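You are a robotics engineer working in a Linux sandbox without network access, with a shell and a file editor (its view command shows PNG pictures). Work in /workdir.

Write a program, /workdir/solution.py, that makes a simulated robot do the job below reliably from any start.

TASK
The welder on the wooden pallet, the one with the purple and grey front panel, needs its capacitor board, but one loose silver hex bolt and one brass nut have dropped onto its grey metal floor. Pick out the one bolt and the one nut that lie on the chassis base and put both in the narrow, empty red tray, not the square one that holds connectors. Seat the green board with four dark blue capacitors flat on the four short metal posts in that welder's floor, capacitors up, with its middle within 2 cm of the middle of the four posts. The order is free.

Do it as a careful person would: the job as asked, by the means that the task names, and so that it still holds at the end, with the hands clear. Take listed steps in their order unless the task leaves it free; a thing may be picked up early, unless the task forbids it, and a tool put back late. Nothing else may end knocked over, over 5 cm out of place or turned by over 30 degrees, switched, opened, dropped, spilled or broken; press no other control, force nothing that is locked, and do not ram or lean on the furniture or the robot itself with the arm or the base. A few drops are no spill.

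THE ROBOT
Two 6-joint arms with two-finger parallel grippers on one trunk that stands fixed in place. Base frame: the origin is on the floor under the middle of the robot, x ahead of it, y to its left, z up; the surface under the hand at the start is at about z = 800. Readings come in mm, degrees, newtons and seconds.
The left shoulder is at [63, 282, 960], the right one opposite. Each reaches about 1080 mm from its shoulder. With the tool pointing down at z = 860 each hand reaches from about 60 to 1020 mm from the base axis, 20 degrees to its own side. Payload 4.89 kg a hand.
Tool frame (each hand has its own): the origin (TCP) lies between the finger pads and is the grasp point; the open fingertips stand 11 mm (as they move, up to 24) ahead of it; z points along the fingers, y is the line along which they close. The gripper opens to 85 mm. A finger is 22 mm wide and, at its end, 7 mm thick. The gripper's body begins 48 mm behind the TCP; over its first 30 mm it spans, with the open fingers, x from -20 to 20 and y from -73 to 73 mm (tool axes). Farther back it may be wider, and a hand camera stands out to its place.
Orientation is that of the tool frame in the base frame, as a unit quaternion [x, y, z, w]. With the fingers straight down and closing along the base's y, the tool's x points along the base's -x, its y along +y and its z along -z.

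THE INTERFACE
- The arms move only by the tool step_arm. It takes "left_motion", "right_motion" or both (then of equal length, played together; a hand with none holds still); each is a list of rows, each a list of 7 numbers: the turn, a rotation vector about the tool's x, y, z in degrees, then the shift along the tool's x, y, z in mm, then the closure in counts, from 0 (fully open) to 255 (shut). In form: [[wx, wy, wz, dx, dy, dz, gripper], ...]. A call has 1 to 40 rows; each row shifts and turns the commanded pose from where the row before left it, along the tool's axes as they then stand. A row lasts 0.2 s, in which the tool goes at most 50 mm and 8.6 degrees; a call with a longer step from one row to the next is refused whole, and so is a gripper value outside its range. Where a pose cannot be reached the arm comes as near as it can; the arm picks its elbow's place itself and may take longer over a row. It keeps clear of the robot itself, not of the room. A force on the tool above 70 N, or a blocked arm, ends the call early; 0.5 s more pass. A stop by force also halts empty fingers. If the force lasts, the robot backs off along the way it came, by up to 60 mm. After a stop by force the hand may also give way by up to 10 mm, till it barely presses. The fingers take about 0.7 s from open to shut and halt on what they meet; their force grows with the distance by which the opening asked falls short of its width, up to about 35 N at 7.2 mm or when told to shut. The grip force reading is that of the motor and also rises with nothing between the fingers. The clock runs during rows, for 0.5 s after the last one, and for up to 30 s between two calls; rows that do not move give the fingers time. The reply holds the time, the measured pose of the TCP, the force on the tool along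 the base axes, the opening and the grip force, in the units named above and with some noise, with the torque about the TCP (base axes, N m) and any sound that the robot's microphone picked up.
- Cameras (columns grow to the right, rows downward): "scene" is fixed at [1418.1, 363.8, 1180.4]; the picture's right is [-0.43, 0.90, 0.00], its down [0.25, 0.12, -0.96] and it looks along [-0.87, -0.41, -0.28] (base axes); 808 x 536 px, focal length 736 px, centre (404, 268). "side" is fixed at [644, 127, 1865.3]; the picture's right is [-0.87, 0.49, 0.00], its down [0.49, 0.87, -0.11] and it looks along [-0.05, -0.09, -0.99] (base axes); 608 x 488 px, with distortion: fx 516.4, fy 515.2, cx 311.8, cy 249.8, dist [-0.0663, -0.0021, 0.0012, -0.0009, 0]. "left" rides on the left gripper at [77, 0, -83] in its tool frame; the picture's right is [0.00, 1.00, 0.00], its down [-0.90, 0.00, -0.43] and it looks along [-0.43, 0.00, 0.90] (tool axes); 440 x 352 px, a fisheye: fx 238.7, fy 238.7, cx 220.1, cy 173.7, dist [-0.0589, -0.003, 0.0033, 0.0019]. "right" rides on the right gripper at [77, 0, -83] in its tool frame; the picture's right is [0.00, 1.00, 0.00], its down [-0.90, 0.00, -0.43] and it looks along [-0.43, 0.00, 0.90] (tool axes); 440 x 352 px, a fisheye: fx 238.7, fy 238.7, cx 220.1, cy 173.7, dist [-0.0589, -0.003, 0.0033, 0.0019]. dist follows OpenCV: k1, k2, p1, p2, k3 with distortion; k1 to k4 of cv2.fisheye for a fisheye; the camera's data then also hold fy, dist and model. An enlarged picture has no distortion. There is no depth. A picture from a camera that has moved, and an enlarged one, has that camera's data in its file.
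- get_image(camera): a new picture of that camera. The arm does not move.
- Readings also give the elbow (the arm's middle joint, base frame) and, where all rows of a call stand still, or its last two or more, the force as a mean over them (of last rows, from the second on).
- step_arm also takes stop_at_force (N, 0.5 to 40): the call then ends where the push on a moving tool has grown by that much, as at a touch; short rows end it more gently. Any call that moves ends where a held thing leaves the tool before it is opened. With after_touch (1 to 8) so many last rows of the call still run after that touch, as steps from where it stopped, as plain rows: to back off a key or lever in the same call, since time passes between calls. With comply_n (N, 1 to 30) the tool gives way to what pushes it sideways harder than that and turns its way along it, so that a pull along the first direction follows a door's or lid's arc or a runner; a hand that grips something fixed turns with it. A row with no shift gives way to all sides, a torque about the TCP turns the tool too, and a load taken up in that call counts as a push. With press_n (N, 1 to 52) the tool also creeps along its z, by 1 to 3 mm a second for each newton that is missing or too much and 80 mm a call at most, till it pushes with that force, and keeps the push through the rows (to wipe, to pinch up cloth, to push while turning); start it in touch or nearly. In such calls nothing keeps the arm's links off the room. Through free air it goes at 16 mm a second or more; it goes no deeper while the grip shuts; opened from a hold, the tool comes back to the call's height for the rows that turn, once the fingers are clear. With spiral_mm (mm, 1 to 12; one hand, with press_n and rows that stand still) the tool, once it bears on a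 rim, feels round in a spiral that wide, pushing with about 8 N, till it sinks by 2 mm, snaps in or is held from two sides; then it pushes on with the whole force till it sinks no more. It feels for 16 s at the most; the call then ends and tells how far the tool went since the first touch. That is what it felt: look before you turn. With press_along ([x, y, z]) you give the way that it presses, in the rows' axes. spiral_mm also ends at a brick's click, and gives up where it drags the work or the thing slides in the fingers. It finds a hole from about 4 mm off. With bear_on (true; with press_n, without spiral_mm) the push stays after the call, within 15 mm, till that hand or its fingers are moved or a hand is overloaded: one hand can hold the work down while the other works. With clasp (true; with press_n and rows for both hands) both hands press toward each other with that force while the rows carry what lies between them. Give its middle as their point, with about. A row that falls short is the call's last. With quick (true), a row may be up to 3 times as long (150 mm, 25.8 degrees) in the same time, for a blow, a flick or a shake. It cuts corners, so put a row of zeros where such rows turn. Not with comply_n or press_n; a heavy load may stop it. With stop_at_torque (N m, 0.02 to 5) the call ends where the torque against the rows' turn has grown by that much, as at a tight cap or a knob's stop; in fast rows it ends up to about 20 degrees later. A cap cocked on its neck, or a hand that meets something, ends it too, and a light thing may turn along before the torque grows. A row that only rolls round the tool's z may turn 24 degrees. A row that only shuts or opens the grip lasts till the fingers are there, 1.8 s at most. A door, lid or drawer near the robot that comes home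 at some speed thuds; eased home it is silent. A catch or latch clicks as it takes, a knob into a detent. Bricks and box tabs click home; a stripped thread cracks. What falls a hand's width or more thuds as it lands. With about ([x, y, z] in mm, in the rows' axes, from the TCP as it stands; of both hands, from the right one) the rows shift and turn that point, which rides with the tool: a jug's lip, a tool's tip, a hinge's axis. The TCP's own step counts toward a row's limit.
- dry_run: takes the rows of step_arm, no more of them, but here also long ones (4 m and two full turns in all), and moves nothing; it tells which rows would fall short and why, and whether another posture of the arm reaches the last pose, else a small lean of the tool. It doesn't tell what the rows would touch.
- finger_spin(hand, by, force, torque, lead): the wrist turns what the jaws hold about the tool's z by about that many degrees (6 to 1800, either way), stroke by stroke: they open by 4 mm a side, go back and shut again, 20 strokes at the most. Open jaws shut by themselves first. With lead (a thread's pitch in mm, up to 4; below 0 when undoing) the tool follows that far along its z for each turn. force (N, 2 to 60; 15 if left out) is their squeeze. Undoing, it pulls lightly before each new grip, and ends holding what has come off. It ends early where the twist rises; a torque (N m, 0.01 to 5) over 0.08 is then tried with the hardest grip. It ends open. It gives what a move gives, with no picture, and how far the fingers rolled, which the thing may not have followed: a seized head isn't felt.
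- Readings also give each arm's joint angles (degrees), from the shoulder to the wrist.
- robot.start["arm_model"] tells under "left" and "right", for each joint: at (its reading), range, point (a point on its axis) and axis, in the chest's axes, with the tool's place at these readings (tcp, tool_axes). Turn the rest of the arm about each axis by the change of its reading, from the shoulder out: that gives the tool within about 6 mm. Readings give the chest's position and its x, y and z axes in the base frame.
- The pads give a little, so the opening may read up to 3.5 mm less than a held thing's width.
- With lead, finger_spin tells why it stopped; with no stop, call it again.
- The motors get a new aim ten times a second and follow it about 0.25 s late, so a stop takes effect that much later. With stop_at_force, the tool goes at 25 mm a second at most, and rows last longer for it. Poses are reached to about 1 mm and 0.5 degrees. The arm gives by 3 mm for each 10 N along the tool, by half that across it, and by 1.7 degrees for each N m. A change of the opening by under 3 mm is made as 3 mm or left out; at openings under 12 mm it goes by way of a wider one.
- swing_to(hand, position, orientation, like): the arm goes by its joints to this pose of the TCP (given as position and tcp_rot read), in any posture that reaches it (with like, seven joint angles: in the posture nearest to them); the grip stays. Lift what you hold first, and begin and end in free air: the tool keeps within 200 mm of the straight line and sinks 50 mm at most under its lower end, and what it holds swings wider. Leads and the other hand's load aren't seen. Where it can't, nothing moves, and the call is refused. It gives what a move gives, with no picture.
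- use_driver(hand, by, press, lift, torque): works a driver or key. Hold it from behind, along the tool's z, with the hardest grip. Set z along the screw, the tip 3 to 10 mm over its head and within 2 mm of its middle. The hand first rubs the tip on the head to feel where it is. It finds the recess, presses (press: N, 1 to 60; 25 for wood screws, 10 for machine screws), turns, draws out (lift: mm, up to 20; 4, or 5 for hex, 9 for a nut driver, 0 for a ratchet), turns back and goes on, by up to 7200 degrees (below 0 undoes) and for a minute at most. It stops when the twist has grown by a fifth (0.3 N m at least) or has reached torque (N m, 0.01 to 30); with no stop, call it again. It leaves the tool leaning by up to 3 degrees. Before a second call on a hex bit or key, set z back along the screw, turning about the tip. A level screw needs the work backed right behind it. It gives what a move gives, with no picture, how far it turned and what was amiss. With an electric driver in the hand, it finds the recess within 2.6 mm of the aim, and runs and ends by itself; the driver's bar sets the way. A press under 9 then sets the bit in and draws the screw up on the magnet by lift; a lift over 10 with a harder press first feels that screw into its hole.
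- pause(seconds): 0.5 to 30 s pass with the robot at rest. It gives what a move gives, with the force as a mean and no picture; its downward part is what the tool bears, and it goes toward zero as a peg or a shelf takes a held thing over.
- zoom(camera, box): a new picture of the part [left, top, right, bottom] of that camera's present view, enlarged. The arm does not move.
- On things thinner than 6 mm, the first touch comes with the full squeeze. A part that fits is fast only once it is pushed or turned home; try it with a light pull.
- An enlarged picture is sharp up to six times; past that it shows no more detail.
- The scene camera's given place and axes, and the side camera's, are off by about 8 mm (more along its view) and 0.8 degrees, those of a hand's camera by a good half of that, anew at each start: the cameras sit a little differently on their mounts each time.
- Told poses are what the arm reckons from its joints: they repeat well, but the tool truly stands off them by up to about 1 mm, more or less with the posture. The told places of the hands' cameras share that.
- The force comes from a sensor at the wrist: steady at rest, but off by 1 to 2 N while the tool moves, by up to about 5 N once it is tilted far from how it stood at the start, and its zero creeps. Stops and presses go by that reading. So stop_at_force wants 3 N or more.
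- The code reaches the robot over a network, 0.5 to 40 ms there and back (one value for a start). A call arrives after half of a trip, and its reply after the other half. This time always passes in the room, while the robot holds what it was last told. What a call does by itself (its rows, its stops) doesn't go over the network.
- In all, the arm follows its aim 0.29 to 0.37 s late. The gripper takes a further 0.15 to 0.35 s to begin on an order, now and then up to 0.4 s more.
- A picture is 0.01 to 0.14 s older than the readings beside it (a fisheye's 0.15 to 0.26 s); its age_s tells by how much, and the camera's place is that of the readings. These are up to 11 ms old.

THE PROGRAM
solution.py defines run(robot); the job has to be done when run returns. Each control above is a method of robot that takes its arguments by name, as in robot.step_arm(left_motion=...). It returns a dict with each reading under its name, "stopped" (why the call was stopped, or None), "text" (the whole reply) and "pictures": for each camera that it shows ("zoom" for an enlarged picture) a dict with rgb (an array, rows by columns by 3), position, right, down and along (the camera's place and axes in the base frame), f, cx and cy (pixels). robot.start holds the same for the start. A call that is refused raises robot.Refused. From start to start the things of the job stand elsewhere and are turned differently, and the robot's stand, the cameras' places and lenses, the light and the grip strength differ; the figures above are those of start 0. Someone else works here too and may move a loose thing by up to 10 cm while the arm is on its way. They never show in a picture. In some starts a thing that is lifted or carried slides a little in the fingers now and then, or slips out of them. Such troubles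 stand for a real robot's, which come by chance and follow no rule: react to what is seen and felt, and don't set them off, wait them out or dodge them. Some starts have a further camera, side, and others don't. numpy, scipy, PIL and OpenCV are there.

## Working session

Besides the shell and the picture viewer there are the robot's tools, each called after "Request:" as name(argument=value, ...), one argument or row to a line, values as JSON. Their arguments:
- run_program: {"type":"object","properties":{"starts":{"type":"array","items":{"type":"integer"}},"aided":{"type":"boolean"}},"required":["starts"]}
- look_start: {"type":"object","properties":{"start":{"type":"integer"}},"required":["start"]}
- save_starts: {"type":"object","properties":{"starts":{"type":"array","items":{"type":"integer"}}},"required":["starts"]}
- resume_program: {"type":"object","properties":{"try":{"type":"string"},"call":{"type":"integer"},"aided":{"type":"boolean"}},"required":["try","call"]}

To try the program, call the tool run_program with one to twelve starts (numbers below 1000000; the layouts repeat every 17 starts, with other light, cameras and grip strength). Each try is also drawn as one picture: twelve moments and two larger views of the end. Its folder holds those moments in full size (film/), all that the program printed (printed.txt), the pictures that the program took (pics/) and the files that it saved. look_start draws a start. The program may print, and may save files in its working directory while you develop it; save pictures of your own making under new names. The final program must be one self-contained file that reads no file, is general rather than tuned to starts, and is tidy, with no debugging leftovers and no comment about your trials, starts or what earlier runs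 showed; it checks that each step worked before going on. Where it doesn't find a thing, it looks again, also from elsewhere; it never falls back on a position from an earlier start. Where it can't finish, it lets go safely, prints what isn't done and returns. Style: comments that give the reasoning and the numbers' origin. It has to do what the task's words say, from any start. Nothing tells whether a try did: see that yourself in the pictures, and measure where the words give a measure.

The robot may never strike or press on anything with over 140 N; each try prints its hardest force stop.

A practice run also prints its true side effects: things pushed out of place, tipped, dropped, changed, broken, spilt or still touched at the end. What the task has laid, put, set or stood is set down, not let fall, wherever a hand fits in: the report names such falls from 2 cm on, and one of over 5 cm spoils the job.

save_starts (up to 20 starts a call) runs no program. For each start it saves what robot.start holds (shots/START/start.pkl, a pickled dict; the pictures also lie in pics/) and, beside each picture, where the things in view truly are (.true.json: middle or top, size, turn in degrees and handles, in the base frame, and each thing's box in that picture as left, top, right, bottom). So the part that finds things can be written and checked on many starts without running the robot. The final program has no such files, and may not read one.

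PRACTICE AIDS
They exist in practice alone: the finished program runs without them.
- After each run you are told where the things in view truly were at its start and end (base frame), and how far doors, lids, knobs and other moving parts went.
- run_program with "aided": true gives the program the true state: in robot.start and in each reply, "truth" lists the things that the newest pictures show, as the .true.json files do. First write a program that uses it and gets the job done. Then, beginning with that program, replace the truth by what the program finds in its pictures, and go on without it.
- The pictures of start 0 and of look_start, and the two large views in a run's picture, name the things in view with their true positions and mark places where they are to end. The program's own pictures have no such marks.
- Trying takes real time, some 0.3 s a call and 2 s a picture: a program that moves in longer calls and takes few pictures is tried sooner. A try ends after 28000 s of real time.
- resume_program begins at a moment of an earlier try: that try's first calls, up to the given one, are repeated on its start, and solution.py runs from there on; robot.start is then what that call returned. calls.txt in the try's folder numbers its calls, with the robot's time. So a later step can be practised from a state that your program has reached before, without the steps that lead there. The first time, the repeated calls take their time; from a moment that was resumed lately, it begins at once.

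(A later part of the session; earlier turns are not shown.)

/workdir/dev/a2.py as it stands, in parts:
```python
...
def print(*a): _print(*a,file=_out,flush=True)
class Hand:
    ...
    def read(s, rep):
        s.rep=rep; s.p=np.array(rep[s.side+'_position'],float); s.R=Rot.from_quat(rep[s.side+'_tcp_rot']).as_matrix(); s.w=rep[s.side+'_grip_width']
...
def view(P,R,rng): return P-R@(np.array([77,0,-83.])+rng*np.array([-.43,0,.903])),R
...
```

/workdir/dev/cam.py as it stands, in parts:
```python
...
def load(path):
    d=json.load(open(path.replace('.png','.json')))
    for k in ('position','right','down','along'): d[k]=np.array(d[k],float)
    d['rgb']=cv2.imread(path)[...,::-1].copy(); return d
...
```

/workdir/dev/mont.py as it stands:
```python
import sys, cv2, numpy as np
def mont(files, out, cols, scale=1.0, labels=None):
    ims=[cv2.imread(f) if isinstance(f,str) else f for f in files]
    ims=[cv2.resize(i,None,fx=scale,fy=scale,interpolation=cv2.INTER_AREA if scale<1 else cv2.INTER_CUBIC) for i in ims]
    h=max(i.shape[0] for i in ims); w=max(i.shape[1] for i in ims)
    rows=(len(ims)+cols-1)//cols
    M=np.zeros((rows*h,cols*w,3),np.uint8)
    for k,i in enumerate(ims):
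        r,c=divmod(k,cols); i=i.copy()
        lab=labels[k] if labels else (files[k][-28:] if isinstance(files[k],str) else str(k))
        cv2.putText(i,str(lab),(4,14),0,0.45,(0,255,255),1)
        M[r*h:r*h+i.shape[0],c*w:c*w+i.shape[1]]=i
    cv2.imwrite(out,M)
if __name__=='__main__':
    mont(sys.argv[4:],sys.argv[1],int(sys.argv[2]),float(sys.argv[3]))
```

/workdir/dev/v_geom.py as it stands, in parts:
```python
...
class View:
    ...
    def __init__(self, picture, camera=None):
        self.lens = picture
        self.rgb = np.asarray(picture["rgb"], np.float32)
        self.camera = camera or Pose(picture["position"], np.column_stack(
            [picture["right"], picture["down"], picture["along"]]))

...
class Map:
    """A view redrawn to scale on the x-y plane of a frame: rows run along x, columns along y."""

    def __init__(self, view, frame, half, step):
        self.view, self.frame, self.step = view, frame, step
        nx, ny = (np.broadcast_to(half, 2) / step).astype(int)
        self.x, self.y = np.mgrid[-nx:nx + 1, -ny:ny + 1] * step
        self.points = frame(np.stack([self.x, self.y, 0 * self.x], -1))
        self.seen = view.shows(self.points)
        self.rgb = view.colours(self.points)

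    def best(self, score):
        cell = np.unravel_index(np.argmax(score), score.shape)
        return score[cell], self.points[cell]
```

View /workdir/dev/m1.png

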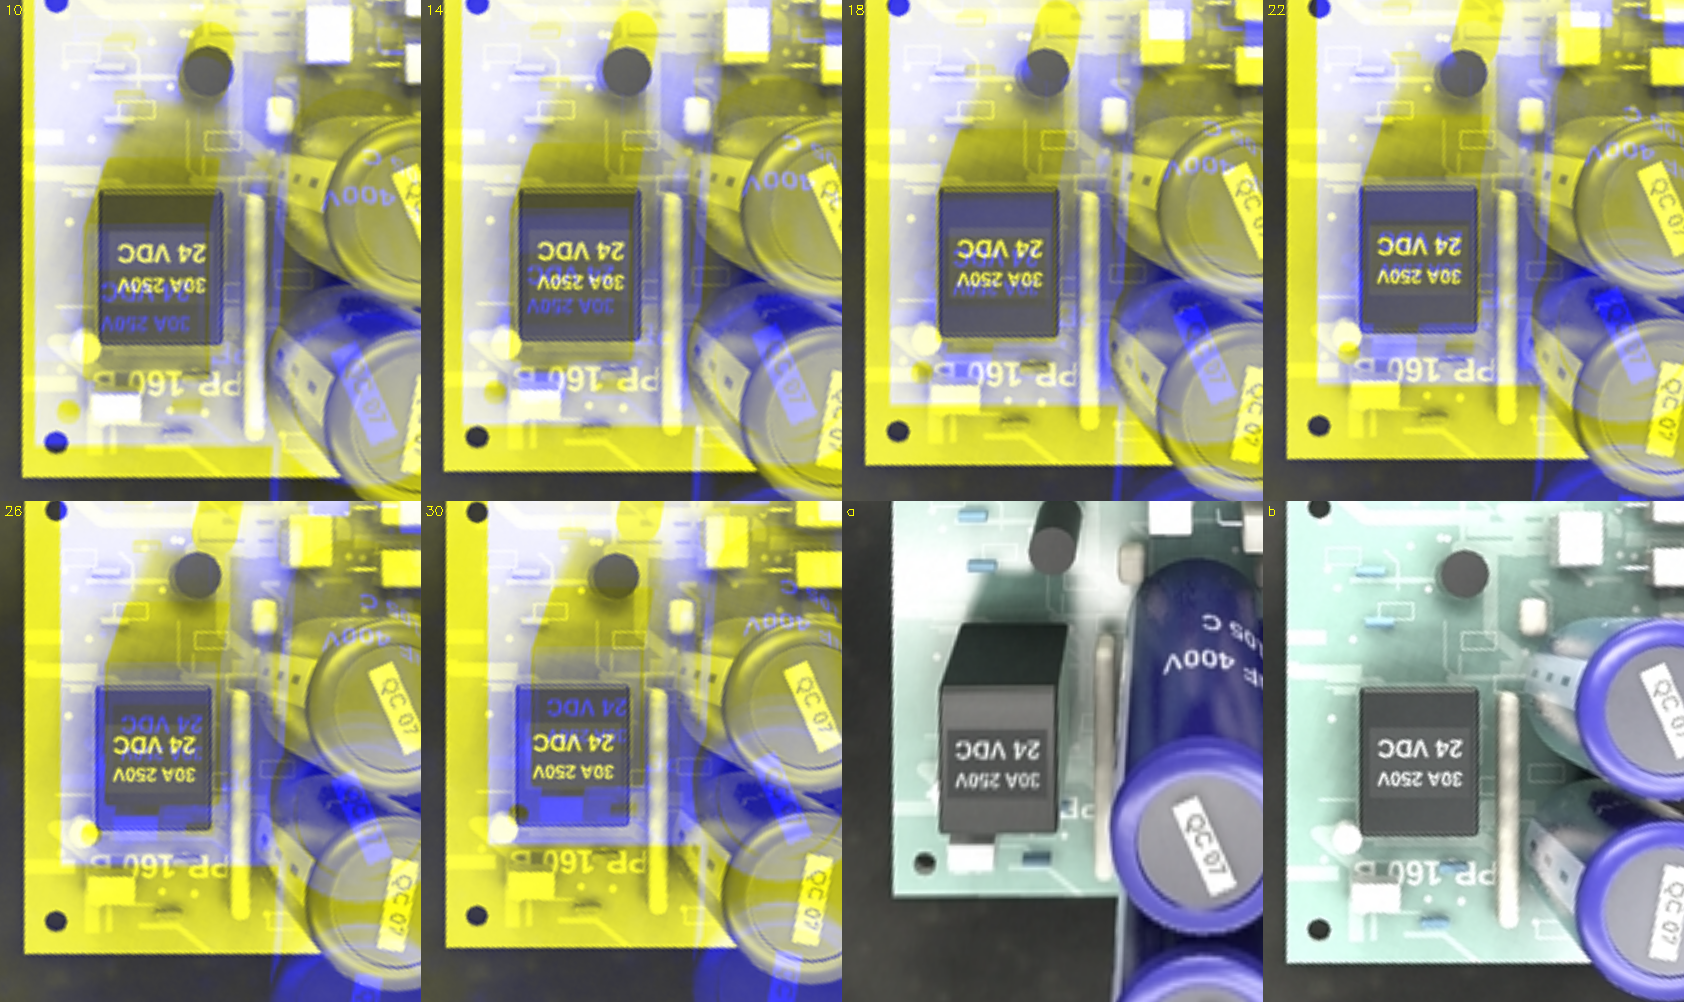

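```bash
mkdir -p /workdir/src; cd /workdir/src; cat > p1_vision.py <<'E'
"""Clear the nut and the bolt off the welder's floor into the narrow tray, then seat the capacitor board.

Everything is found in the pictures of the hand cameras, by laying models of the things over them. Each
step is checked, and after a setback the thing is looked for again and the step is repeated.

Lengths are in mm and angles in degrees. The things' sizes were measured in pictures of them.
"""
from collections import namedtuple

import cv2
import numpy as np
from scipy.ndimage import gaussian_filter1d, maximum_filter1d
from scipy.optimize import least_squares
from scipy.spatial.transform import Rotation

UP = np.array([0.0, 0.0, 1.0])

# Heights in the base frame. The pallet is level with the bench's mat.
MAT, TRAY_FLOOR, TRAY_RIM, FLOOR, POST_TOP = 800.0, 804.0, 822.0, 810.0, 820.0

# The welder's frame lies amid the posts' tops, with y from the front panel to the rear one.
POSTS = np.array([[x, y, 0.0] for x in (-46, 46) for y in (-56, 56)])

# The board's frame lies in the middle of its underside. CAPS are the middles of the capacitors' grey lids.
BOARD_HALF, BOARD_THICK = np.array([53.0, 63.0]), 1.6
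CAPS = np.array([[-6.0, 4.5, 50.5], [-4.1, 37.4, 50.5], [28.6, 4.6, 50.5], [29.6, 38.4, 50.5]])
CAP_RADIUS, LID_RADIUS = 15.0, 11.1
CLUSTER = CAPS.mean(axis=0)

# The narrow tray, with x along it, outside and inside its rim. The square tray is as wide as this is long.
TRAY_HALF, TRAY_INSIDE = np.array([60.5, 42.5]), np.array([52.0, 34.0])


# ---------------------------------------------------------------- geometry

def turn(degrees, axis="z"):
    return Rotation.from_euler(axis, degrees, degrees=True).as_matrix()


def wrap(degrees, period=360.0):
    return (degrees + period / 2) % period - period / 2


def at_height(point, z):
    return np.array([point[0], point[1], z], float)


def circles(centres, radius, count):
    """Points on level circles round the centres, and their outward normals."""
    a = np.arange(count) * 2 * np.pi / count
    normals = np.tile(np.column_stack([np.cos(a), np.sin(a), 0 * a]), (len(centres), 1))
    return np.repeat(centres, count, axis=0) + radius * normals, normals


class Pose:
    """A rigid placement, x -> p + R x."""

    def __init__(self, p=(0, 0, 0), R=np.eye(3)):
        self.p, self.R = np.array(p, float), R

    def __call__(self, points):
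        return self.p + np.asarray(points, float) @ self.R.T

    def __mul__(self, other):
        return Pose(self(other.p), self.R @ other.R)

    def inverse(self):
        return Pose(-self.R.T @ self.p, self.R.T)

    def shifted(self, by):
        return Pose(self.p + by, self.R)

    def nudged(self, x):
        """Shifted by x[:3] and turned about its own origin by the rotation vector x[3:]."""
        return Pose(self.p + x[:3], Rotation.from_rotvec(x[3:], degrees=True).as_matrix() @ self.R)

    def pitched(self, degrees, about):
        """Turned about its own y axis through the point about, which is given in its own frame."""
        return self * Pose(about, turn(degrees, "y")) * Pose(-np.asarray(about))

    def steps_to(self, other, mm, degrees):
        """Evenly spaced poses up to the other one, at most that far apart."""
        shift, w = other.p - self.p, Rotation.from_matrix(other.R @ self.R.T).as_rotvec(degrees=True)
        count = int(max(np.linalg.norm(shift) / mm, np.linalg.norm(w) / degrees)) + 1
        return [self.nudged(np.append(shift, w) * (k + 1) / count) for k in range(count)]

    def gap(self, other):
        return np.linalg.norm(self.p - other.p)

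    def covers(self, points, half):
        """Whether the points lie within the rectangle with these half sides, as seen along z."""
        return (np.abs(self.inverse()(points)[..., :2]) < half).all(axis=-1)

    @property
    def yaw(self):
        return np.degrees(np.arctan2(-self.R[0, 1], self.R[1, 1]))

    @property
    def tilt(self):
        return np.degrees(np.arccos(np.clip(self.R[2, 2], -1, 1)))


# ---------------------------------------------------------------- pictures

def told_camera(picture):
    return Pose(picture["position"], np.column_stack([picture[k] for k in ("right", "down", "along")]))


class View:
    """A fisheye picture or an undistorted enlargement, with its camera's pose (x right, y down, z ahead)."""

    def __init__(self, picture, camera):
        self.lens, self.camera = picture, camera
        self.rgb = np.asarray(picture["rgb"], np.float32)

    def pixels(self, points):
        x, y, z = np.moveaxis(self.camera.inverse()(points), -1, 0)
        lens, r = self.lens, np.maximum(np.hypot(x, y), 1e-9)
        angle = np.minimum(np.arctan2(r, z), 1.4)
        if lens.get("model") == "fisheye":
            radius = angle * (1 + sum(k * angle ** (2 * i + 2) for i, k in enumerate(lens["dist"])))
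        else:
            radius = np.tan(angle)
        return np.stack([lens["cx"] + lens["f"] * radius * x / r,
                         lens["cy"] + lens.get("fy", lens["f"]) * radius * y / r], axis=-1)

    def colours(self, points):
        # The lens data count from a pixel's corner, OpenCV from its middle.
        uv = (self.pixels(points) - 0.5).astype(np.float32)
        return cv2.remap(self.rgb, uv[..., 0], uv[..., 1], cv2.INTER_LINEAR, borderMode=cv2.BORDER_REPLICATE)

    def shows(self, points):
        uv = self.pixels(points)
        return ((uv > 2) & (uv < np.array(self.rgb.shape[1::-1]) - 2)).all(axis=-1)


class Chart:
    """A view redrawn to scale on the x-y plane of a frame: rows run along x, columns along y."""

    def __init__(self, view, frame, half, step):
        self.view, self.frame, self.step = view, frame, step
        nx, ny = (np.broadcast_to(half, 2) / step).astype(int)
        x, y = np.mgrid[-nx:nx + 1, -ny:ny + 1] * step
        self.points = frame(np.stack([x, y, 0 * x], axis=-1))
        self.seen = view.shows(self.points)
        self.rgb = view.colours(self.points)

    def best(self, score):
        cell = np.unravel_index(np.argmax(score), score.shape)
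        return score[cell], self.points[cell]


def logs(rgb):
    """Log red, green and blue, which shade and exposure only shift. The 25 damps the grain of dark places."""
    return np.moveaxis(np.log(rgb + 25), -1, 0)


def tones(rgb):
    """Brightness and two colour differences. These are the smaller by about 3, so they are scaled up."""
    r, g, b = logs(rgb)
    return np.stack([(r + g + b) / 3, 3 * (r - g), 3 * (b - (r + g) / 2)], axis=-1)


def find_pattern(chart, score, pattern, yaws):
    """The geometric mean of the score at a pattern's four points, and the pose at which it is highest."""
    score = np.sqrt(np.maximum(score, 0)) * chart.seen
    n = int(np.linalg.norm(pattern, axis=1).max() / chart.step) + 2
    padded, (h, w) = np.pad(score, n), score.shape
    found = []
    for yaw in yaws:
        cells = np.round(pattern @ turn(yaw).T / chart.step).astype(int) + n
        value, point = chart.best(np.prod([padded[i:i + h, j:j + w] for i, j, _ in cells], axis=0))
        found.append((np.sqrt(value), Pose(point, chart.frame.R @ turn(yaw))))
    return max(found, key=lambda f: f[0])


# ---------------------------------------------------------------- finding the posts

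def find_posts(view, guess, spread, yaws, step):
    """The welder's frame, or None. A post's top is a dark bore with a bright ring, 3.3 mm out, all round."""
    chart = Chart(view, guess, np.add(spread, 75), step)
    grey = cv2.GaussianBlur(tones(chart.rgb)[..., 0], (0, 0), 0.6 / step)
    ring = [cv2.warpAffine(grey, np.array([[1, 0, x], [0, 1, y]]), grey.shape[::-1])
            for x, y, _ in circles(np.zeros((1, 3)), 3.3 / step, 12)[0]]
    # The second darkest place of the ring counts, so edges and stripes score nothing. Four posts reach
    # 0.3 to 0.8, chance patterns of other holes and screws 0.2 at most.
    value, pose = find_pattern(chart, np.sort(ring, axis=0)[1] - grey, POSTS, yaws)
    return pose if value > 0.24 else None


# ---------------------------------------------------------------- finding the board

def find_lids(view, guess, spread, step=0.7):
    """The board's pose as its four grey lids in their blue sleeves give it: right but for quarter turns."""
    chart = Chart(view, guess * Pose(CLUSTER), np.add(spread, 45), step)
    n = int(CAP_RADIUS / step)
    r = np.hypot(*np.mgrid[-n:n + 1, -n:n + 1]) * step
    sleeve, lid = (r > LID_RADIUS) & (r < CAP_RADIUS - 0.5), (r > LID_RADIUS - 3) & (r <= LID_RADIUS)
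    score = cv2.filter2D(tones(chart.rgb)[..., 2], -1, sleeve / sleeve.sum() - lid / lid.sum())
    return find_pattern(chart, score, CAPS - CLUSTER, range(-45, 45, 3))[1] * Pose(-CLUSTER)


def board_contour(eye):
    """Points and normals of the lids' rims, and of the board's edge where the capacitors don't hide it."""
    points, normals = [list(a) for a in circles(CAPS, LID_RADIUS, 24)]
    for normal in np.array([[1.0, 0, 0], [-1, 0, 0], [0, 1, 0], [0, -1, 0]]):
        along = np.cross(UP, normal)
        out, length = np.abs(normal[:2]) @ BOARD_HALF, np.abs(along[:2]) @ BOARD_HALF
        for s in np.arange(2 - length, length - 1, 2.5):
            p = out * normal + s * along + BOARD_THICK * UP
            ray = p + np.linspace(0, CLUSTER[2], 9)[:, None] * (eye - p) / (eye - p)[2]
            if np.linalg.norm(ray[:, None, :2] - CAPS[:, :2], axis=-1).min() > CAP_RADIUS + 2:
                points.append(p)
                normals.append(normal)
    return np.array(points), np.array(normals)


def find_edges(view, pose, contour, reach):
    """The contour's points that have an edge within reach, and the planes through the camera and those edges."""
    points, normals = contour
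    step = 0.1
    offsets = np.arange(-reach - 1, reach + 1 + step / 2, step)
    p, n = pose(points), normals @ pose.R.T
    along = np.cross(pose.R[:, 2], n)
    line = p[:, None] + offsets[:, None] * n[:, None]
    profile = tones(sum(view.colours(line + s * along[:, None]) for s in (-0.4, 0, 0.4)) / 3)
    slope = np.linalg.norm(gaussian_filter1d(profile, 0.3 / step, axis=1, order=1), axis=-1) / step
    # Of two like edges the nearer one wins. A slope under 0.05 a mm is grain.
    pick = np.argmax(slope * np.clip(1.5 - np.abs(offsets) / reach, 0, 1), axis=1)
    rows = np.arange(len(p))
    good = (slope[rows, pick] > 0.05) & (np.abs(offsets[pick]) < reach) & view.shows(p)
    planes = np.cross(line[rows, pick] - view.camera.p, along)
    return points[good], (planes / np.linalg.norm(planes, axis=1, keepdims=True))[good] @ view.camera.R


def misses(camera, pose, edges):
    """By how many mm the model's points miss their edges."""
    points, planes = edges
    return np.sum(camera.inverse()(pose(points)) * planes, axis=1)


Sight = namedtuple("Sight", "pose share edges camera")


def fit_board(view, pose):
    """Draw the board's contour onto the picture's edges. The share of it that then fits tells if it is right."""
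    for reach, may_tilt in ((5, 0), (4, 1), (2.5, 1), (1.5, 1), (1, 1)):
        free = np.array([1, 1, 1, may_tilt, may_tilt, 1])
        contour = board_contour(pose.inverse()(view.camera.p))
        edges = find_edges(view, pose, contour, reach)
        pose = pose.nudged(free * least_squares(
            lambda x: np.append(misses(view.camera, pose.nudged(free * x), edges), 0.03 * x),
            np.zeros(6), loss="cauchy", f_scale=0.15 * reach).x)
    edges = find_edges(view, pose, contour, 2.5)
    close = np.abs(misses(view.camera, pose, edges)) < 0.5
    return Sight(pose, close.mean() * len(close) / len(contour[0]) if len(close) else 0,
                 (edges[0][close], edges[1][close]), view.camera)


def find_board(view, guess, spread):
    """A sight of the board, or None. It is tried at the guess's tilt, then tipped ever more about x and y."""
    tips = [np.eye(3)] + [turn(sign * angle, axis) for angle in (7, 14, 21) for axis in "yx" for sign in (-1, 1)]
    for tip in tips:
        lids = find_lids(view, guess * Pose(CLUSTER, tip) * Pose(-CLUSTER), spread)
        for quarter in (0, 90, 180, 270):
            sight = fit_board(view, lids * Pose(CLUSTER, turn(quarter)) * Pose(-CLUSTER))
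            # The right pose fits with 0.75 to 1 of the contour, a wrong one with the lids alone, about 0.5.
            if sight.share > 0.68:
                return sight
    return None


def solve_mount(sights):
    """How the camera sits off its told mount, and the board's pose, from sights of the level board."""
    start = Pose(at_height(sights[0].pose.p, MAT), turn(sights[0].pose.yaw))
    # What the sights leave open is held by the mount's stated errors, about 4 mm and 0.4 degrees.
    spread = np.array([4, 4, 4, 0.4, 0.4, 0.4])

    def poses(x):
        return Pose().nudged(x[:6]), start.nudged(np.r_[x[6:9], 0, 0, x[9]])

    def errors(x):
        error, board = poses(x)
        return np.concatenate([misses(s.camera * error, board, s.edges) for s in sights] + [x[:6] / spread])

    return poses(least_squares(errors, np.zeros(10)).x)


# ---------------------------------------------------------------- finding the nut, the bolt and the tray

def brass(rgb):
    r, g, b = logs(rgb)
    return np.clip(np.minimum(r, g) - b, 0.1, 0.35)


def red(rgb):
    r, g, _ = logs(rgb)
    return np.clip(r - g, 0.05, 0.3)


def shine(rgb):
    """The blue channel, in which steel stands out from the red tray as well as from grey."""
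    return logs(rgb)[2]


def prism(radius, sides, start, end):
    return circles(np.array([[0, 0, start], [0, 0, end]]), radius, sides)[0]


def rod(radius, start, end, rise=0.0):
    """A piece of the lying bolt. It rests on tip and flange, so its axis climbs along x by 11 degrees."""
    return prism(radius, 12, start, end) @ turn(90 - 11, "y").T + rise * UP


# A shape is convex solids, painted in turn with the shade that they have in one channel of the picture. It
# repeats after period degrees, has its origin that height over its ground and is searched in cells of that
# size. The least score lies between what the thing reaches and what anything else does.
Shape = namedtuple("Shape", "name channel solids period height cell least")
NUT = Shape("nut", brass, [(prism(7.5, 6, -3.25, 3.25), 1)], 60, 3.25, 0.5, 0.4)
# From its flange's middle: the shadow along the shank, the flange, the shank's bright ridge, the head's top.
BOLT = Shape("bolt", shine, [(rod(4, -15.5, 0, -1), -0.5), (rod(6.5, -0.6, 0.6), -0.3),
                             (rod(1.7, -15, -1, 1.2), 1), (rod(3.2, 1.8, 5.2, 2), 1.2)], 360, 6.4, 0.5, 0.6)
TRAY_CORNERS = np.array([[x, y, 0] for x in (-1, 1) for y in (-1, 1)]) * np.append(TRAY_HALF - 15, 0)
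TRAY = Shape("narrow tray", red, [(circles(TRAY_CORNERS, 15, 16)[0], 1)], 180, TRAY_RIM - MAT, 2.0, 0.72)


def sketch(shape, pose, eye, step):
    """How the shape looks from the eye, cast on the level of its origin, and the cells that it covers."""
    n = int(48 * shape.cell / step)
    shade, covered = np.zeros((2, 2 * n + 1, 2 * n + 1), np.float32)
    for solid, value in shape.solids:
        p = pose(solid)
        p = eye + (p - eye) * (pose.p[2] - eye[2]) / (p[:, 2:] - eye[2]) - pose.p
        hull = cv2.convexHull(np.int32(16 * (p[:, 1::-1] / step + n)))
        cv2.fillConvexPoly(shade, hull, value, shift=4)
        cv2.fillConvexPoly(covered, hull, 1, shift=4)
    return cv2.GaussianBlur(shade, (0, 0), shape.cell / step), covered > 0


def match(chart, shape, yaws, allowed):
    """The best normalised correlation of the shape and 7 cells round it with the chart, and its pose."""
    image = cv2.GaussianBlur(shape.channel(chart.rgb), (0, 0), 0.8 * shape.cell / chart.step)
    found = []
    for yaw in yaws:
        shade, covered = sketch(shape, Pose(chart.frame.p, turn(yaw)), chart.view.camera.p, chart.step)
        window = np.float32(cv2.distanceTransform(np.uint8(~covered), cv2.DIST_L2, 3) * chart.step < 7 * shape.cell)
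        window /= window.sum()
        shade = shade - np.sum(shade * window)
        shade /= np.sqrt(np.sum(shade ** 2 * window))
        variance = cv2.filter2D(image ** 2, -1, window) - cv2.filter2D(image, -1, window) ** 2
        # The 0.05 keeps faint stains of the right form from scoring.
        score = cv2.filter2D(image, -1, shade * window) / np.sqrt(np.abs(variance) + 0.05 ** 2)
        value, point = chart.best(score * allowed * chart.seen)
        found.append((value, Pose(point, turn(yaw))))
    return max(found, key=lambda f: f[0])


def find_shape(view, shape, ground, spread, allowed=lambda points: True):
    """The shape's pose within spread of a point of its ground, or None: a coarse search, then a fine one."""
    frame = Pose(ground + shape.height * UP)
    chart = Chart(view, frame, np.add(spread, 50 * shape.cell), shape.cell)
    within = frame.covers(chart.points, spread) & allowed(chart.points)
    value, pose = match(chart, shape, range(0, shape.period, 10), within)
    if value < shape.least / 2:
        return None
    chart = Chart(view, Pose(pose.p), 56 * shape.cell, shape.cell / 2)
    value, pose = match(chart, shape, pose.yaw + np.arange(-10, 11, 2.5), pose.covers(chart.points, 8 * shape.cell))
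    return pose if value > shape.least else None

E
cd ../dev; cat > u0.py <<'E'
import pickle,glob,sys,time
exec(open('../src/p1_vision.py').read())
from mont import mont
np.set_printoptions(suppress=True, precision=2, linewidth=200)
AX=np.array([[0,1,0],[-.9027,0,-.4303],[-.4303,0,.9027]]); MOUNT=Pose([77,0,-82.5],Rotation.from_matrix(AX.T).as_matrix())
CH='welder chassis board standoffs'; CB='capacitor board'
def mk(l,err=Pose(),mode=0):
    R=l['R'] if mode==0 else told_camera(l['pic']).R@MOUNT.R.T
    return View(l['pic'],Pose(l['p'],R)*MOUNT*err)
def bgr(c): return np.ascontiguousarray(np.clip(c.rgb,0,255).astype(np.uint8)[...,::-1])
FILES=sorted(glob.glob('../runs/00[45]_*/log.pkl'))
E
cat > u1.py <<'E'
from u0 import *
out={}
for f in FILES:
    L=pickle.load(open(f,'rb')); V=[l for l in L if l['tag']=='calib']; B=V[0]['T'][CB][0]*[1,1,0]+[0,0,800]; s=f[8:19]
    for mode in (0,1):
        S=[find_board(mk(l,mode=mode),Pose(B),20) for l in V]; e,b=solve_mount(S)
        m=np.concatenate([misses(x.camera*e,b,x.edges) for x in S])
        errs=[]
        for l in L:
            if l['tag'] in('chassis','chassis2'):
                C=l['T'][CH][0]; P=find_posts(mk(l,e,mode),Pose(C,turn(4)),8,np.arange(-3,3.1,.25),.35); errs+=[*(P.p-C)[:2],P.yaw]
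        s+=' | %s rms %.2f %s'%(b.p-B,m.std(),np.round(errs,1))
        if mode==0: out[f]=e.p,e.R
    print(s)
pickle.dump(out,open('errs.pkl','wb'))
E
export OMP_NUM_THREADS=1; time timeout 500 python3 u1.py
```

```text
004_start4/ | [ 0.11 -0.14 -0.15] rms 0.16 [-0.3 -0.4  4.   0.4 -0.7  4. ] | [ 0.11 -0.27  0.22] rms 0.13 [ 0.  -0.3  4.   0.4 -0.7  4. ]
005_start0/ | [ 0.05 -0.22 -0.05] rms 0.13 [-0.7 -0.4  4.   0.   0.   4. ] | [ 0.21 -0.32 -0.23] rms 0.12 [-0.7 -0.4  4.   0.  -0.3  4. ]
005_start1/ | [-0.18  0.07 -0.5 ] rms 0.12 [-0.7  0.6  4.  -1.1  0.6  4. ] | [-0.09  0.15 -0.25] rms 0.12 [-0.7  0.6  4.  -1.1  0.6  4. ]
005_start10 | [ 0.2  -0.18 -0.5 ] rms 0.13 [ 0.4 -0.7  3.5  0.  -0.3  3.5] | [ 0.36 -0.15 -0.7 ] rms 0.13 [ 0.  -0.7  3.   0.  -0.3  3. ]
005_start11 | [ 0.32 -0.28 -0.79] rms 0.14 [-0.7  0.3  4.  -0.3 -0.4  4. ] | [ 0.01 -0.09 -0.13] rms 0.15 [-0.7 -0.   4.  -0.3 -0.4  4. ]
005_start12 | [-0.18  0.16  0.53] rms 0.16 [-0.7  0.6  4.   0.3  0.   4. ] | [-0.34  0.13  0.13] rms 0.17 [-1.5  0.9  4.  -0.   0.3  4. ]
005_start2/ | [ 0.13 -0.24  0.11] rms 0.14 [ 0.3  0.   4.   0.7 -0.3  4. ] | [ 0.27 -0.15  0.18] rms 0.13 [0.  0.  4.  0.7 0.  3.7]
005_start3/ | [-0.21 -0.46  0.26] rms 0.14 [-0.3 -0.4  4.   0.7 -0.6  3.7] | [-0.37 -0.58  0.06] rms 0.12 [-1.  -0.4  4.   0.  -0.7  4. ]
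005_start5/ | [ 0.06 -0.12  0.65] rms 0.14 [ 0.  -0.3  3.5  0.4 -0.3  3.7] | [0.07 0.   0.52] rms 0.14 [0.  0.  3.5 0.  0.  3.5]
005_start6/ | [-0.1  -0.5   0.43] rms 0.12 [ 0.3  0.   4.   0.4 -0.3  4.5] | [-0.17 -0.77  0.2 ] rms 0.12 [-0.3 -0.4  3.7  0.  -0.7  3.7]Traceback (most recent call last):
  File "/workdir/dev/u1.py", line 11, in <module>
    C=l['T'][CH][0]; P=find_posts(mk(l,e,mode),Pose(C,turn(4)),8,np.arange(-3,3.1,.25),.35); errs+=[*(P.p-C)[:2],P.yaw]
                                                                                                      ^^^
AttributeError: 'NoneType' object has no attribute 'p'

real	0m8.027s
user	0m6.962s
sys	0m0.568s
```

```bash
cd /workdir/dev; cat > u2.py <<'E'
from u0 import *
f='../runs/005_start7/log.pkl'
L=pickle.load(open(f,'rb')); V=[l for l in L if l['tag']=='calib']; B=V[0]['T'][CB][0]*[1,1,0]+[0,0,800]
S=[find_board(mk(l),Pose(B),20) for l in V]; e,b=solve_mount(S)
for s in S: print(s.pose.p-B,s.pose.yaw,s.pose.tilt,s.share)
print(e.p,Rotation.from_matrix(e.R).as_rotvec(degrees=True),b.p-B)
E
python3 u2.py
```

```text
[0.6  3.58 8.31] 0.05424621863058709 0.536781111707493 0.996
[-6.76  1.72  6.03] 0.24724027410126365 0.6610900019394569 0.9914529914529915
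[-3.24 -2.45  8.22] 0.05043494326891212 0.6948867668492674 0.9427312775330396
[-0.44  2.71  9.17] [ 0.44 -0.37  0.08] [-0.2  -0.19 -0.35]
```

```bash
cd /workdir/dev; cat >> u2.py <<'E'
ims=[]
for l in L:
    if l['tag'] in('chassis','chassis2'):
        C=l['T'][CH][0]; v=mk(l,e); print(l['tag'],C,v.camera.p,told_camera(l['pic']).p,Rotation.from_matrix(v.camera.R.T@told_camera(l['pic']).R).as_rotvec(degrees=True))
        ch=Chart(v,Pose(C,turn(4)),83,.35); ims.append(bgr(ch))
        grey = cv2.GaussianBlur(tones(ch.rgb)[..., 0], (0, 0), 0.6 / .35)
        ring = [cv2.warpAffine(grey, np.array([[1, 0, x], [0, 1, y]]), grey.shape[::-1]) for x, y, _ in circles(np.zeros((1, 3)), 3.3 / .35, 12)[0]]
        sc=np.sort(ring, axis=0)[1] - grey; ims.append(cv2.cvtColor(np.uint8(np.clip(sc*300,0,255)),8))
        print(find_pattern(ch,sc,POSTS,np.arange(-3,3.1,.25))[0])
mont(ims,'m1.png',4,1)
E
python3 u2.py
```

```text
[0.6  3.58 8.31] 0.05424621863058709 0.536781111707493 0.996
[-6.76  1.72  6.03] 0.24724027410126365 0.6610900019394569 0.9914529914529915
[-3.24 -2.45  8.22] 0.05043494326891212 0.6948867668492674 0.9427312775330396
[-0.44  2.71  9.17] [ 0.44 -0.37  0.08] [-0.2  -0.19 -0.35]
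chassis [ 861. -166.  820.] [ 680.42 -166.84 1034.82] [ 672.7 -167.1 1041.1] [-0.37  0.4  -0.01]
0.4742523
chassis2 [ 861. -166.  820.] [ 723.64 -166.78  965.43] [ 715.  -167.2  970.6] [-0.39  0.4   0.01]
0.23257308
```

View /workdir/dev/m1.png

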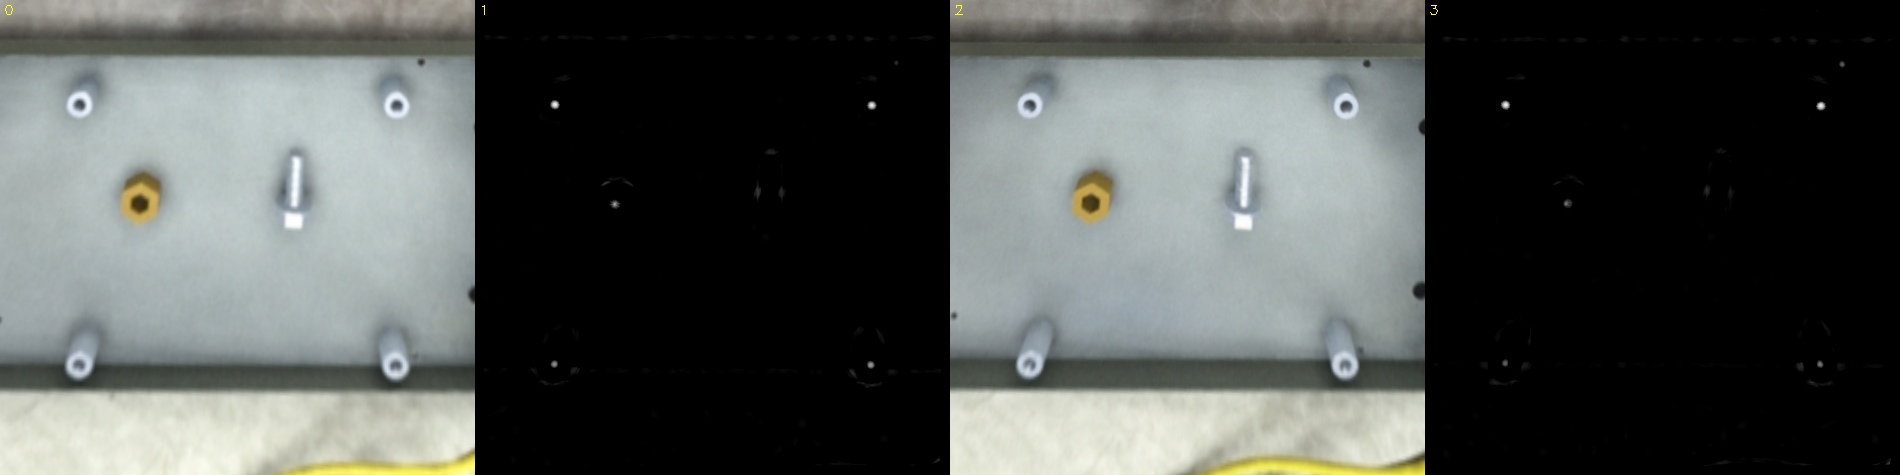

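```bash
cd /workdir/src; python3 - <<'E'
s=open('p1_vision.py').read()
s=s.replace("""    score = np.sqrt(np.maximum(score, 0)) * chart.seen
""","""    # Widening the peaks by 1.3 mm lets the pattern be a little out of scale; rounding them keeps it centred.
    disc = cv2.getStructuringElement(cv2.MORPH_ELLIPSE, (2 * round(1.3 / chart.step) + 1,) * 2)
    score = cv2.GaussianBlur(cv2.dilate(np.float32(np.maximum(score, 0)), disc), (0, 0), 0.7 / chart.step)
    score = np.sqrt(score) * chart.seen
""")
s=s.replace("Sight(pose, close.mean() * len(close) / len(contour[0]) if len(close) else 0,\n                 (edges","Sight(pose, close.sum() / len(contour[0]), (edges")
open('p1_vision.py','w').write(s)
E
cd ../dev; sed -i 's/for mode in (0,1)/for mode in (0,)/' u1.py; export OMP_NUM_THREADS=1; timeout 500 python3 u1.py
cat > u3.py <<'E'
from u0 import *
import u0
E=pickle.load(open('errs.pkl','rb'))
last=[]
for nm in ('match','find_pattern'):
    def wrapf(fn):
        def g(*a,**k):
            r=fn(*a,**k); last.append(r[0]); return r
        return g
    setattr(u0,nm,wrapf(getattr(u0,nm)))
for f in FILES:
   L=pickle.load(open(f,'rb')); e=Pose(*E[f]); out=f[8:19]
   for l in L:
    if l['tag'] not in ('survey','tray held zoom','tray near','tray after','chassis far'): continue
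    v=mk(l,e); C,yaw,_=l['T']['red bolt tray']
    if l['tag']=='chassis far':
        find_shape(v,TRAY,at_height(l['T'][CH][0]+[-192,-350,0],800),100); out+=' |sq %.2f'%last[-1]; continue
    P=find_shape(v,TRAY,*((np.array([450,100,800.]),(300,500)) if l['tag']=='survey' else (at_height(C,800),120)))
    out+=' |%.2f %2.0f %2.0f %2.0f'%(last[-1],*(P.p-C)[:2],wrap(P.yaw-yaw-90,180)) if P else ' | none %.2f'%last[-1]
   l=[l for l in L if l['tag']=='chassis far zoom'][0]; P=find_posts(mk(l,e),Pose([900,-110,820]),(130,170),range(-30,31),.7); 
   print(out,'| posts %.2f'%last[-1],P and P.p-l['T'][CH][0])
E
timeout 500 python3 u3.py
```

```text
004_start4/ | [ 0.11 -0.14 -0.15] rms 0.16 [-0.3 -0.4  4.   0.  -0.7  4. ]
005_start0/ | [ 0.05 -0.22 -0.05] rms 0.13 [-0.7 -0.4  4.   0.   0.   4. ]
005_start1/ | [-0.18  0.07 -0.5 ] rms 0.12 [-0.7  0.6  4.  -1.1  0.6  4. ]
005_start10 | [ 0.2  -0.18 -0.5 ] rms 0.13 [ 0.4 -0.7  3.5  0.  -0.3  3.5]
005_start11 | [ 0.32 -0.28 -0.79] rms 0.14 [-0.7  0.3  4.  -0.3 -0.4  4. ]
005_start12 | [-0.18  0.16  0.53] rms 0.16 [-0.7  0.6  4.   0.3  0.   4. ]
005_start2/ | [ 0.13 -0.24  0.11] rms 0.14 [ 0.   0.   4.   0.7 -0.3  4. ]
005_start3/ | [-0.21 -0.46  0.26] rms 0.14 [-0.3 -0.4  4.   0.7 -0.3  3.7]
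005_start5/ | [ 0.06 -0.12  0.65] rms 0.14 [ 0.  -0.3  3.5  0.4 -0.3  3.7]
005_start6/ | [-0.1  -0.5   0.43] rms 0.12 [ 0.3  0.   4.   0.4 -0.3  4.5]
005_start7/ | [-0.2  -0.19 -0.36] rms 0.15 [-1.  -0.1  4.  -1.  -0.1  4. ]
005_start8/ | [-0.67 -0.59 -0.2 ] rms 0.13 [-1.4  0.3  4.  -1.  -0.1  4. ]
005_start9/ | [-0.08 -0.29  0.09] rms 0.13 [-0.4  0.3  4.  -0.4  0.3  4. ]
004_start4/ |0.87 -1 -2 -2 |sq 0.55 |0.80 -1 -1  1 |0.82  0 -1  1 |0.89 -1 -1  1 |0.74 -2 -2  4 |0.78 -1 -1  1 |0.88 -1 -1  0 | posts 0.49 [-0.8  0.4  0. ]
005_start0/ |0.89 -1 -2 -0 |sq 0.55 |0.75 -1 -1 -0 |0.75  0 -1 -0 |0.89 -1 -1  0 | none 0.70 |0.79  0 -1  0 |0.87 -1 -1 -0 | posts 0.34 [-1.9 -0.6  0. ]
005_start1/ |0.90 -1 -1  1 |sq 0.58 |0.77 -2 -1 -2 |0.73 -1 -1 -2 |0.89 -1 -1  1 | none 0.71 |0.78  0  0 -2 |0.87 -1 -1  1 | posts 0.49 [-1.6  0.4  0. ]
005_start10 |0.90  1 -1 -1 |sq 0.56 |0.73 -1 -2 -1 | none 0.70 |0.89  0 -1 -1 | none 0.65 |0.78  0  0 -1 |0.88  0 -1 -1 | posts 0.55 [-0.9 -1.7  0. ]
005_start11 |0.90 -1 -1 -1 |sq 0.55 |0.76  0 -3 -1 |0.80  0 -2 -1 |0.88 -1 -2 -1 | none 0.71 |0.77  0 -2 -1 |0.86  0 -2 -1 | posts 0.17 None
005_start12 |0.87 -3  0  1 |sq 0.55 |0.76 -1 -1  4 |0.80  1  0  1 |0.88 -1  0  1 | none 0.68 | none 0.71 |0.86 -1 -1  1 | posts 0.12 None
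005_start2/ |0.86 -4  0  0 |sq 0.51 | posts 0.33 [-0.5  1.1  0. ]
005_start3/ |0.90 -2  0 -2 |sq 0.55 |0.78 -1 -1  1 |0.75  0 -1  1 |0.89 -1  0  1 | none 0.70 |0.78  0  0  1 |0.88 -1 -1  1 | posts 0.50 [-1.9 -0.3  0. ]
005_start5/ |0.89  0  0 -2 |sq 0.56 |0.73 -1 -1  2 | none 0.71 |0.89  0  0  0 | none 0.67 |0.79  0  0  0 |0.88  0  0  0 | posts 0.31 [-0.1 -0.3  0. ]
005_start6/ |0.87 -2 -1  0 |sq 0.55 |0.89 -1 -2  0 | none 0.71 |0.89  0 -1  0 |0.87  0 -1  0 |0.82  0 -1  0 |0.88  0 -1  0 | posts 0.31 [-0.5  1.5  0. ]
005_start7/ |0.89  0 -1 -2 |sq 0.52 |0.73 -1 -2 -2 |0.79  0  0  0 |0.88 -1 -1  0 | none 0.69 | none 0.70 |0.87 -1 -1  0 | posts 0.20 None
005_start8/ |0.90 -2 -2  2 |sq 0.56 |0.74 -1 -2  2 | none 0.71 |0.88 -1 -2  2 | none 0.65 |0.78  0 -1 -1 |0.87 -1 -2  2 | posts 0.25 [-4.3  1.4  0. ]
005_start9/ |0.89 -3 -2  0 |sq 0.54 |0.74 -1 -2 -2 |0.81  0  0  0 |0.88 -2 -1  0 | none 0.69 | none 0.70 |0.86 -1 -1  0 | posts 0.45 [-2.3  0.1  0. ]
```

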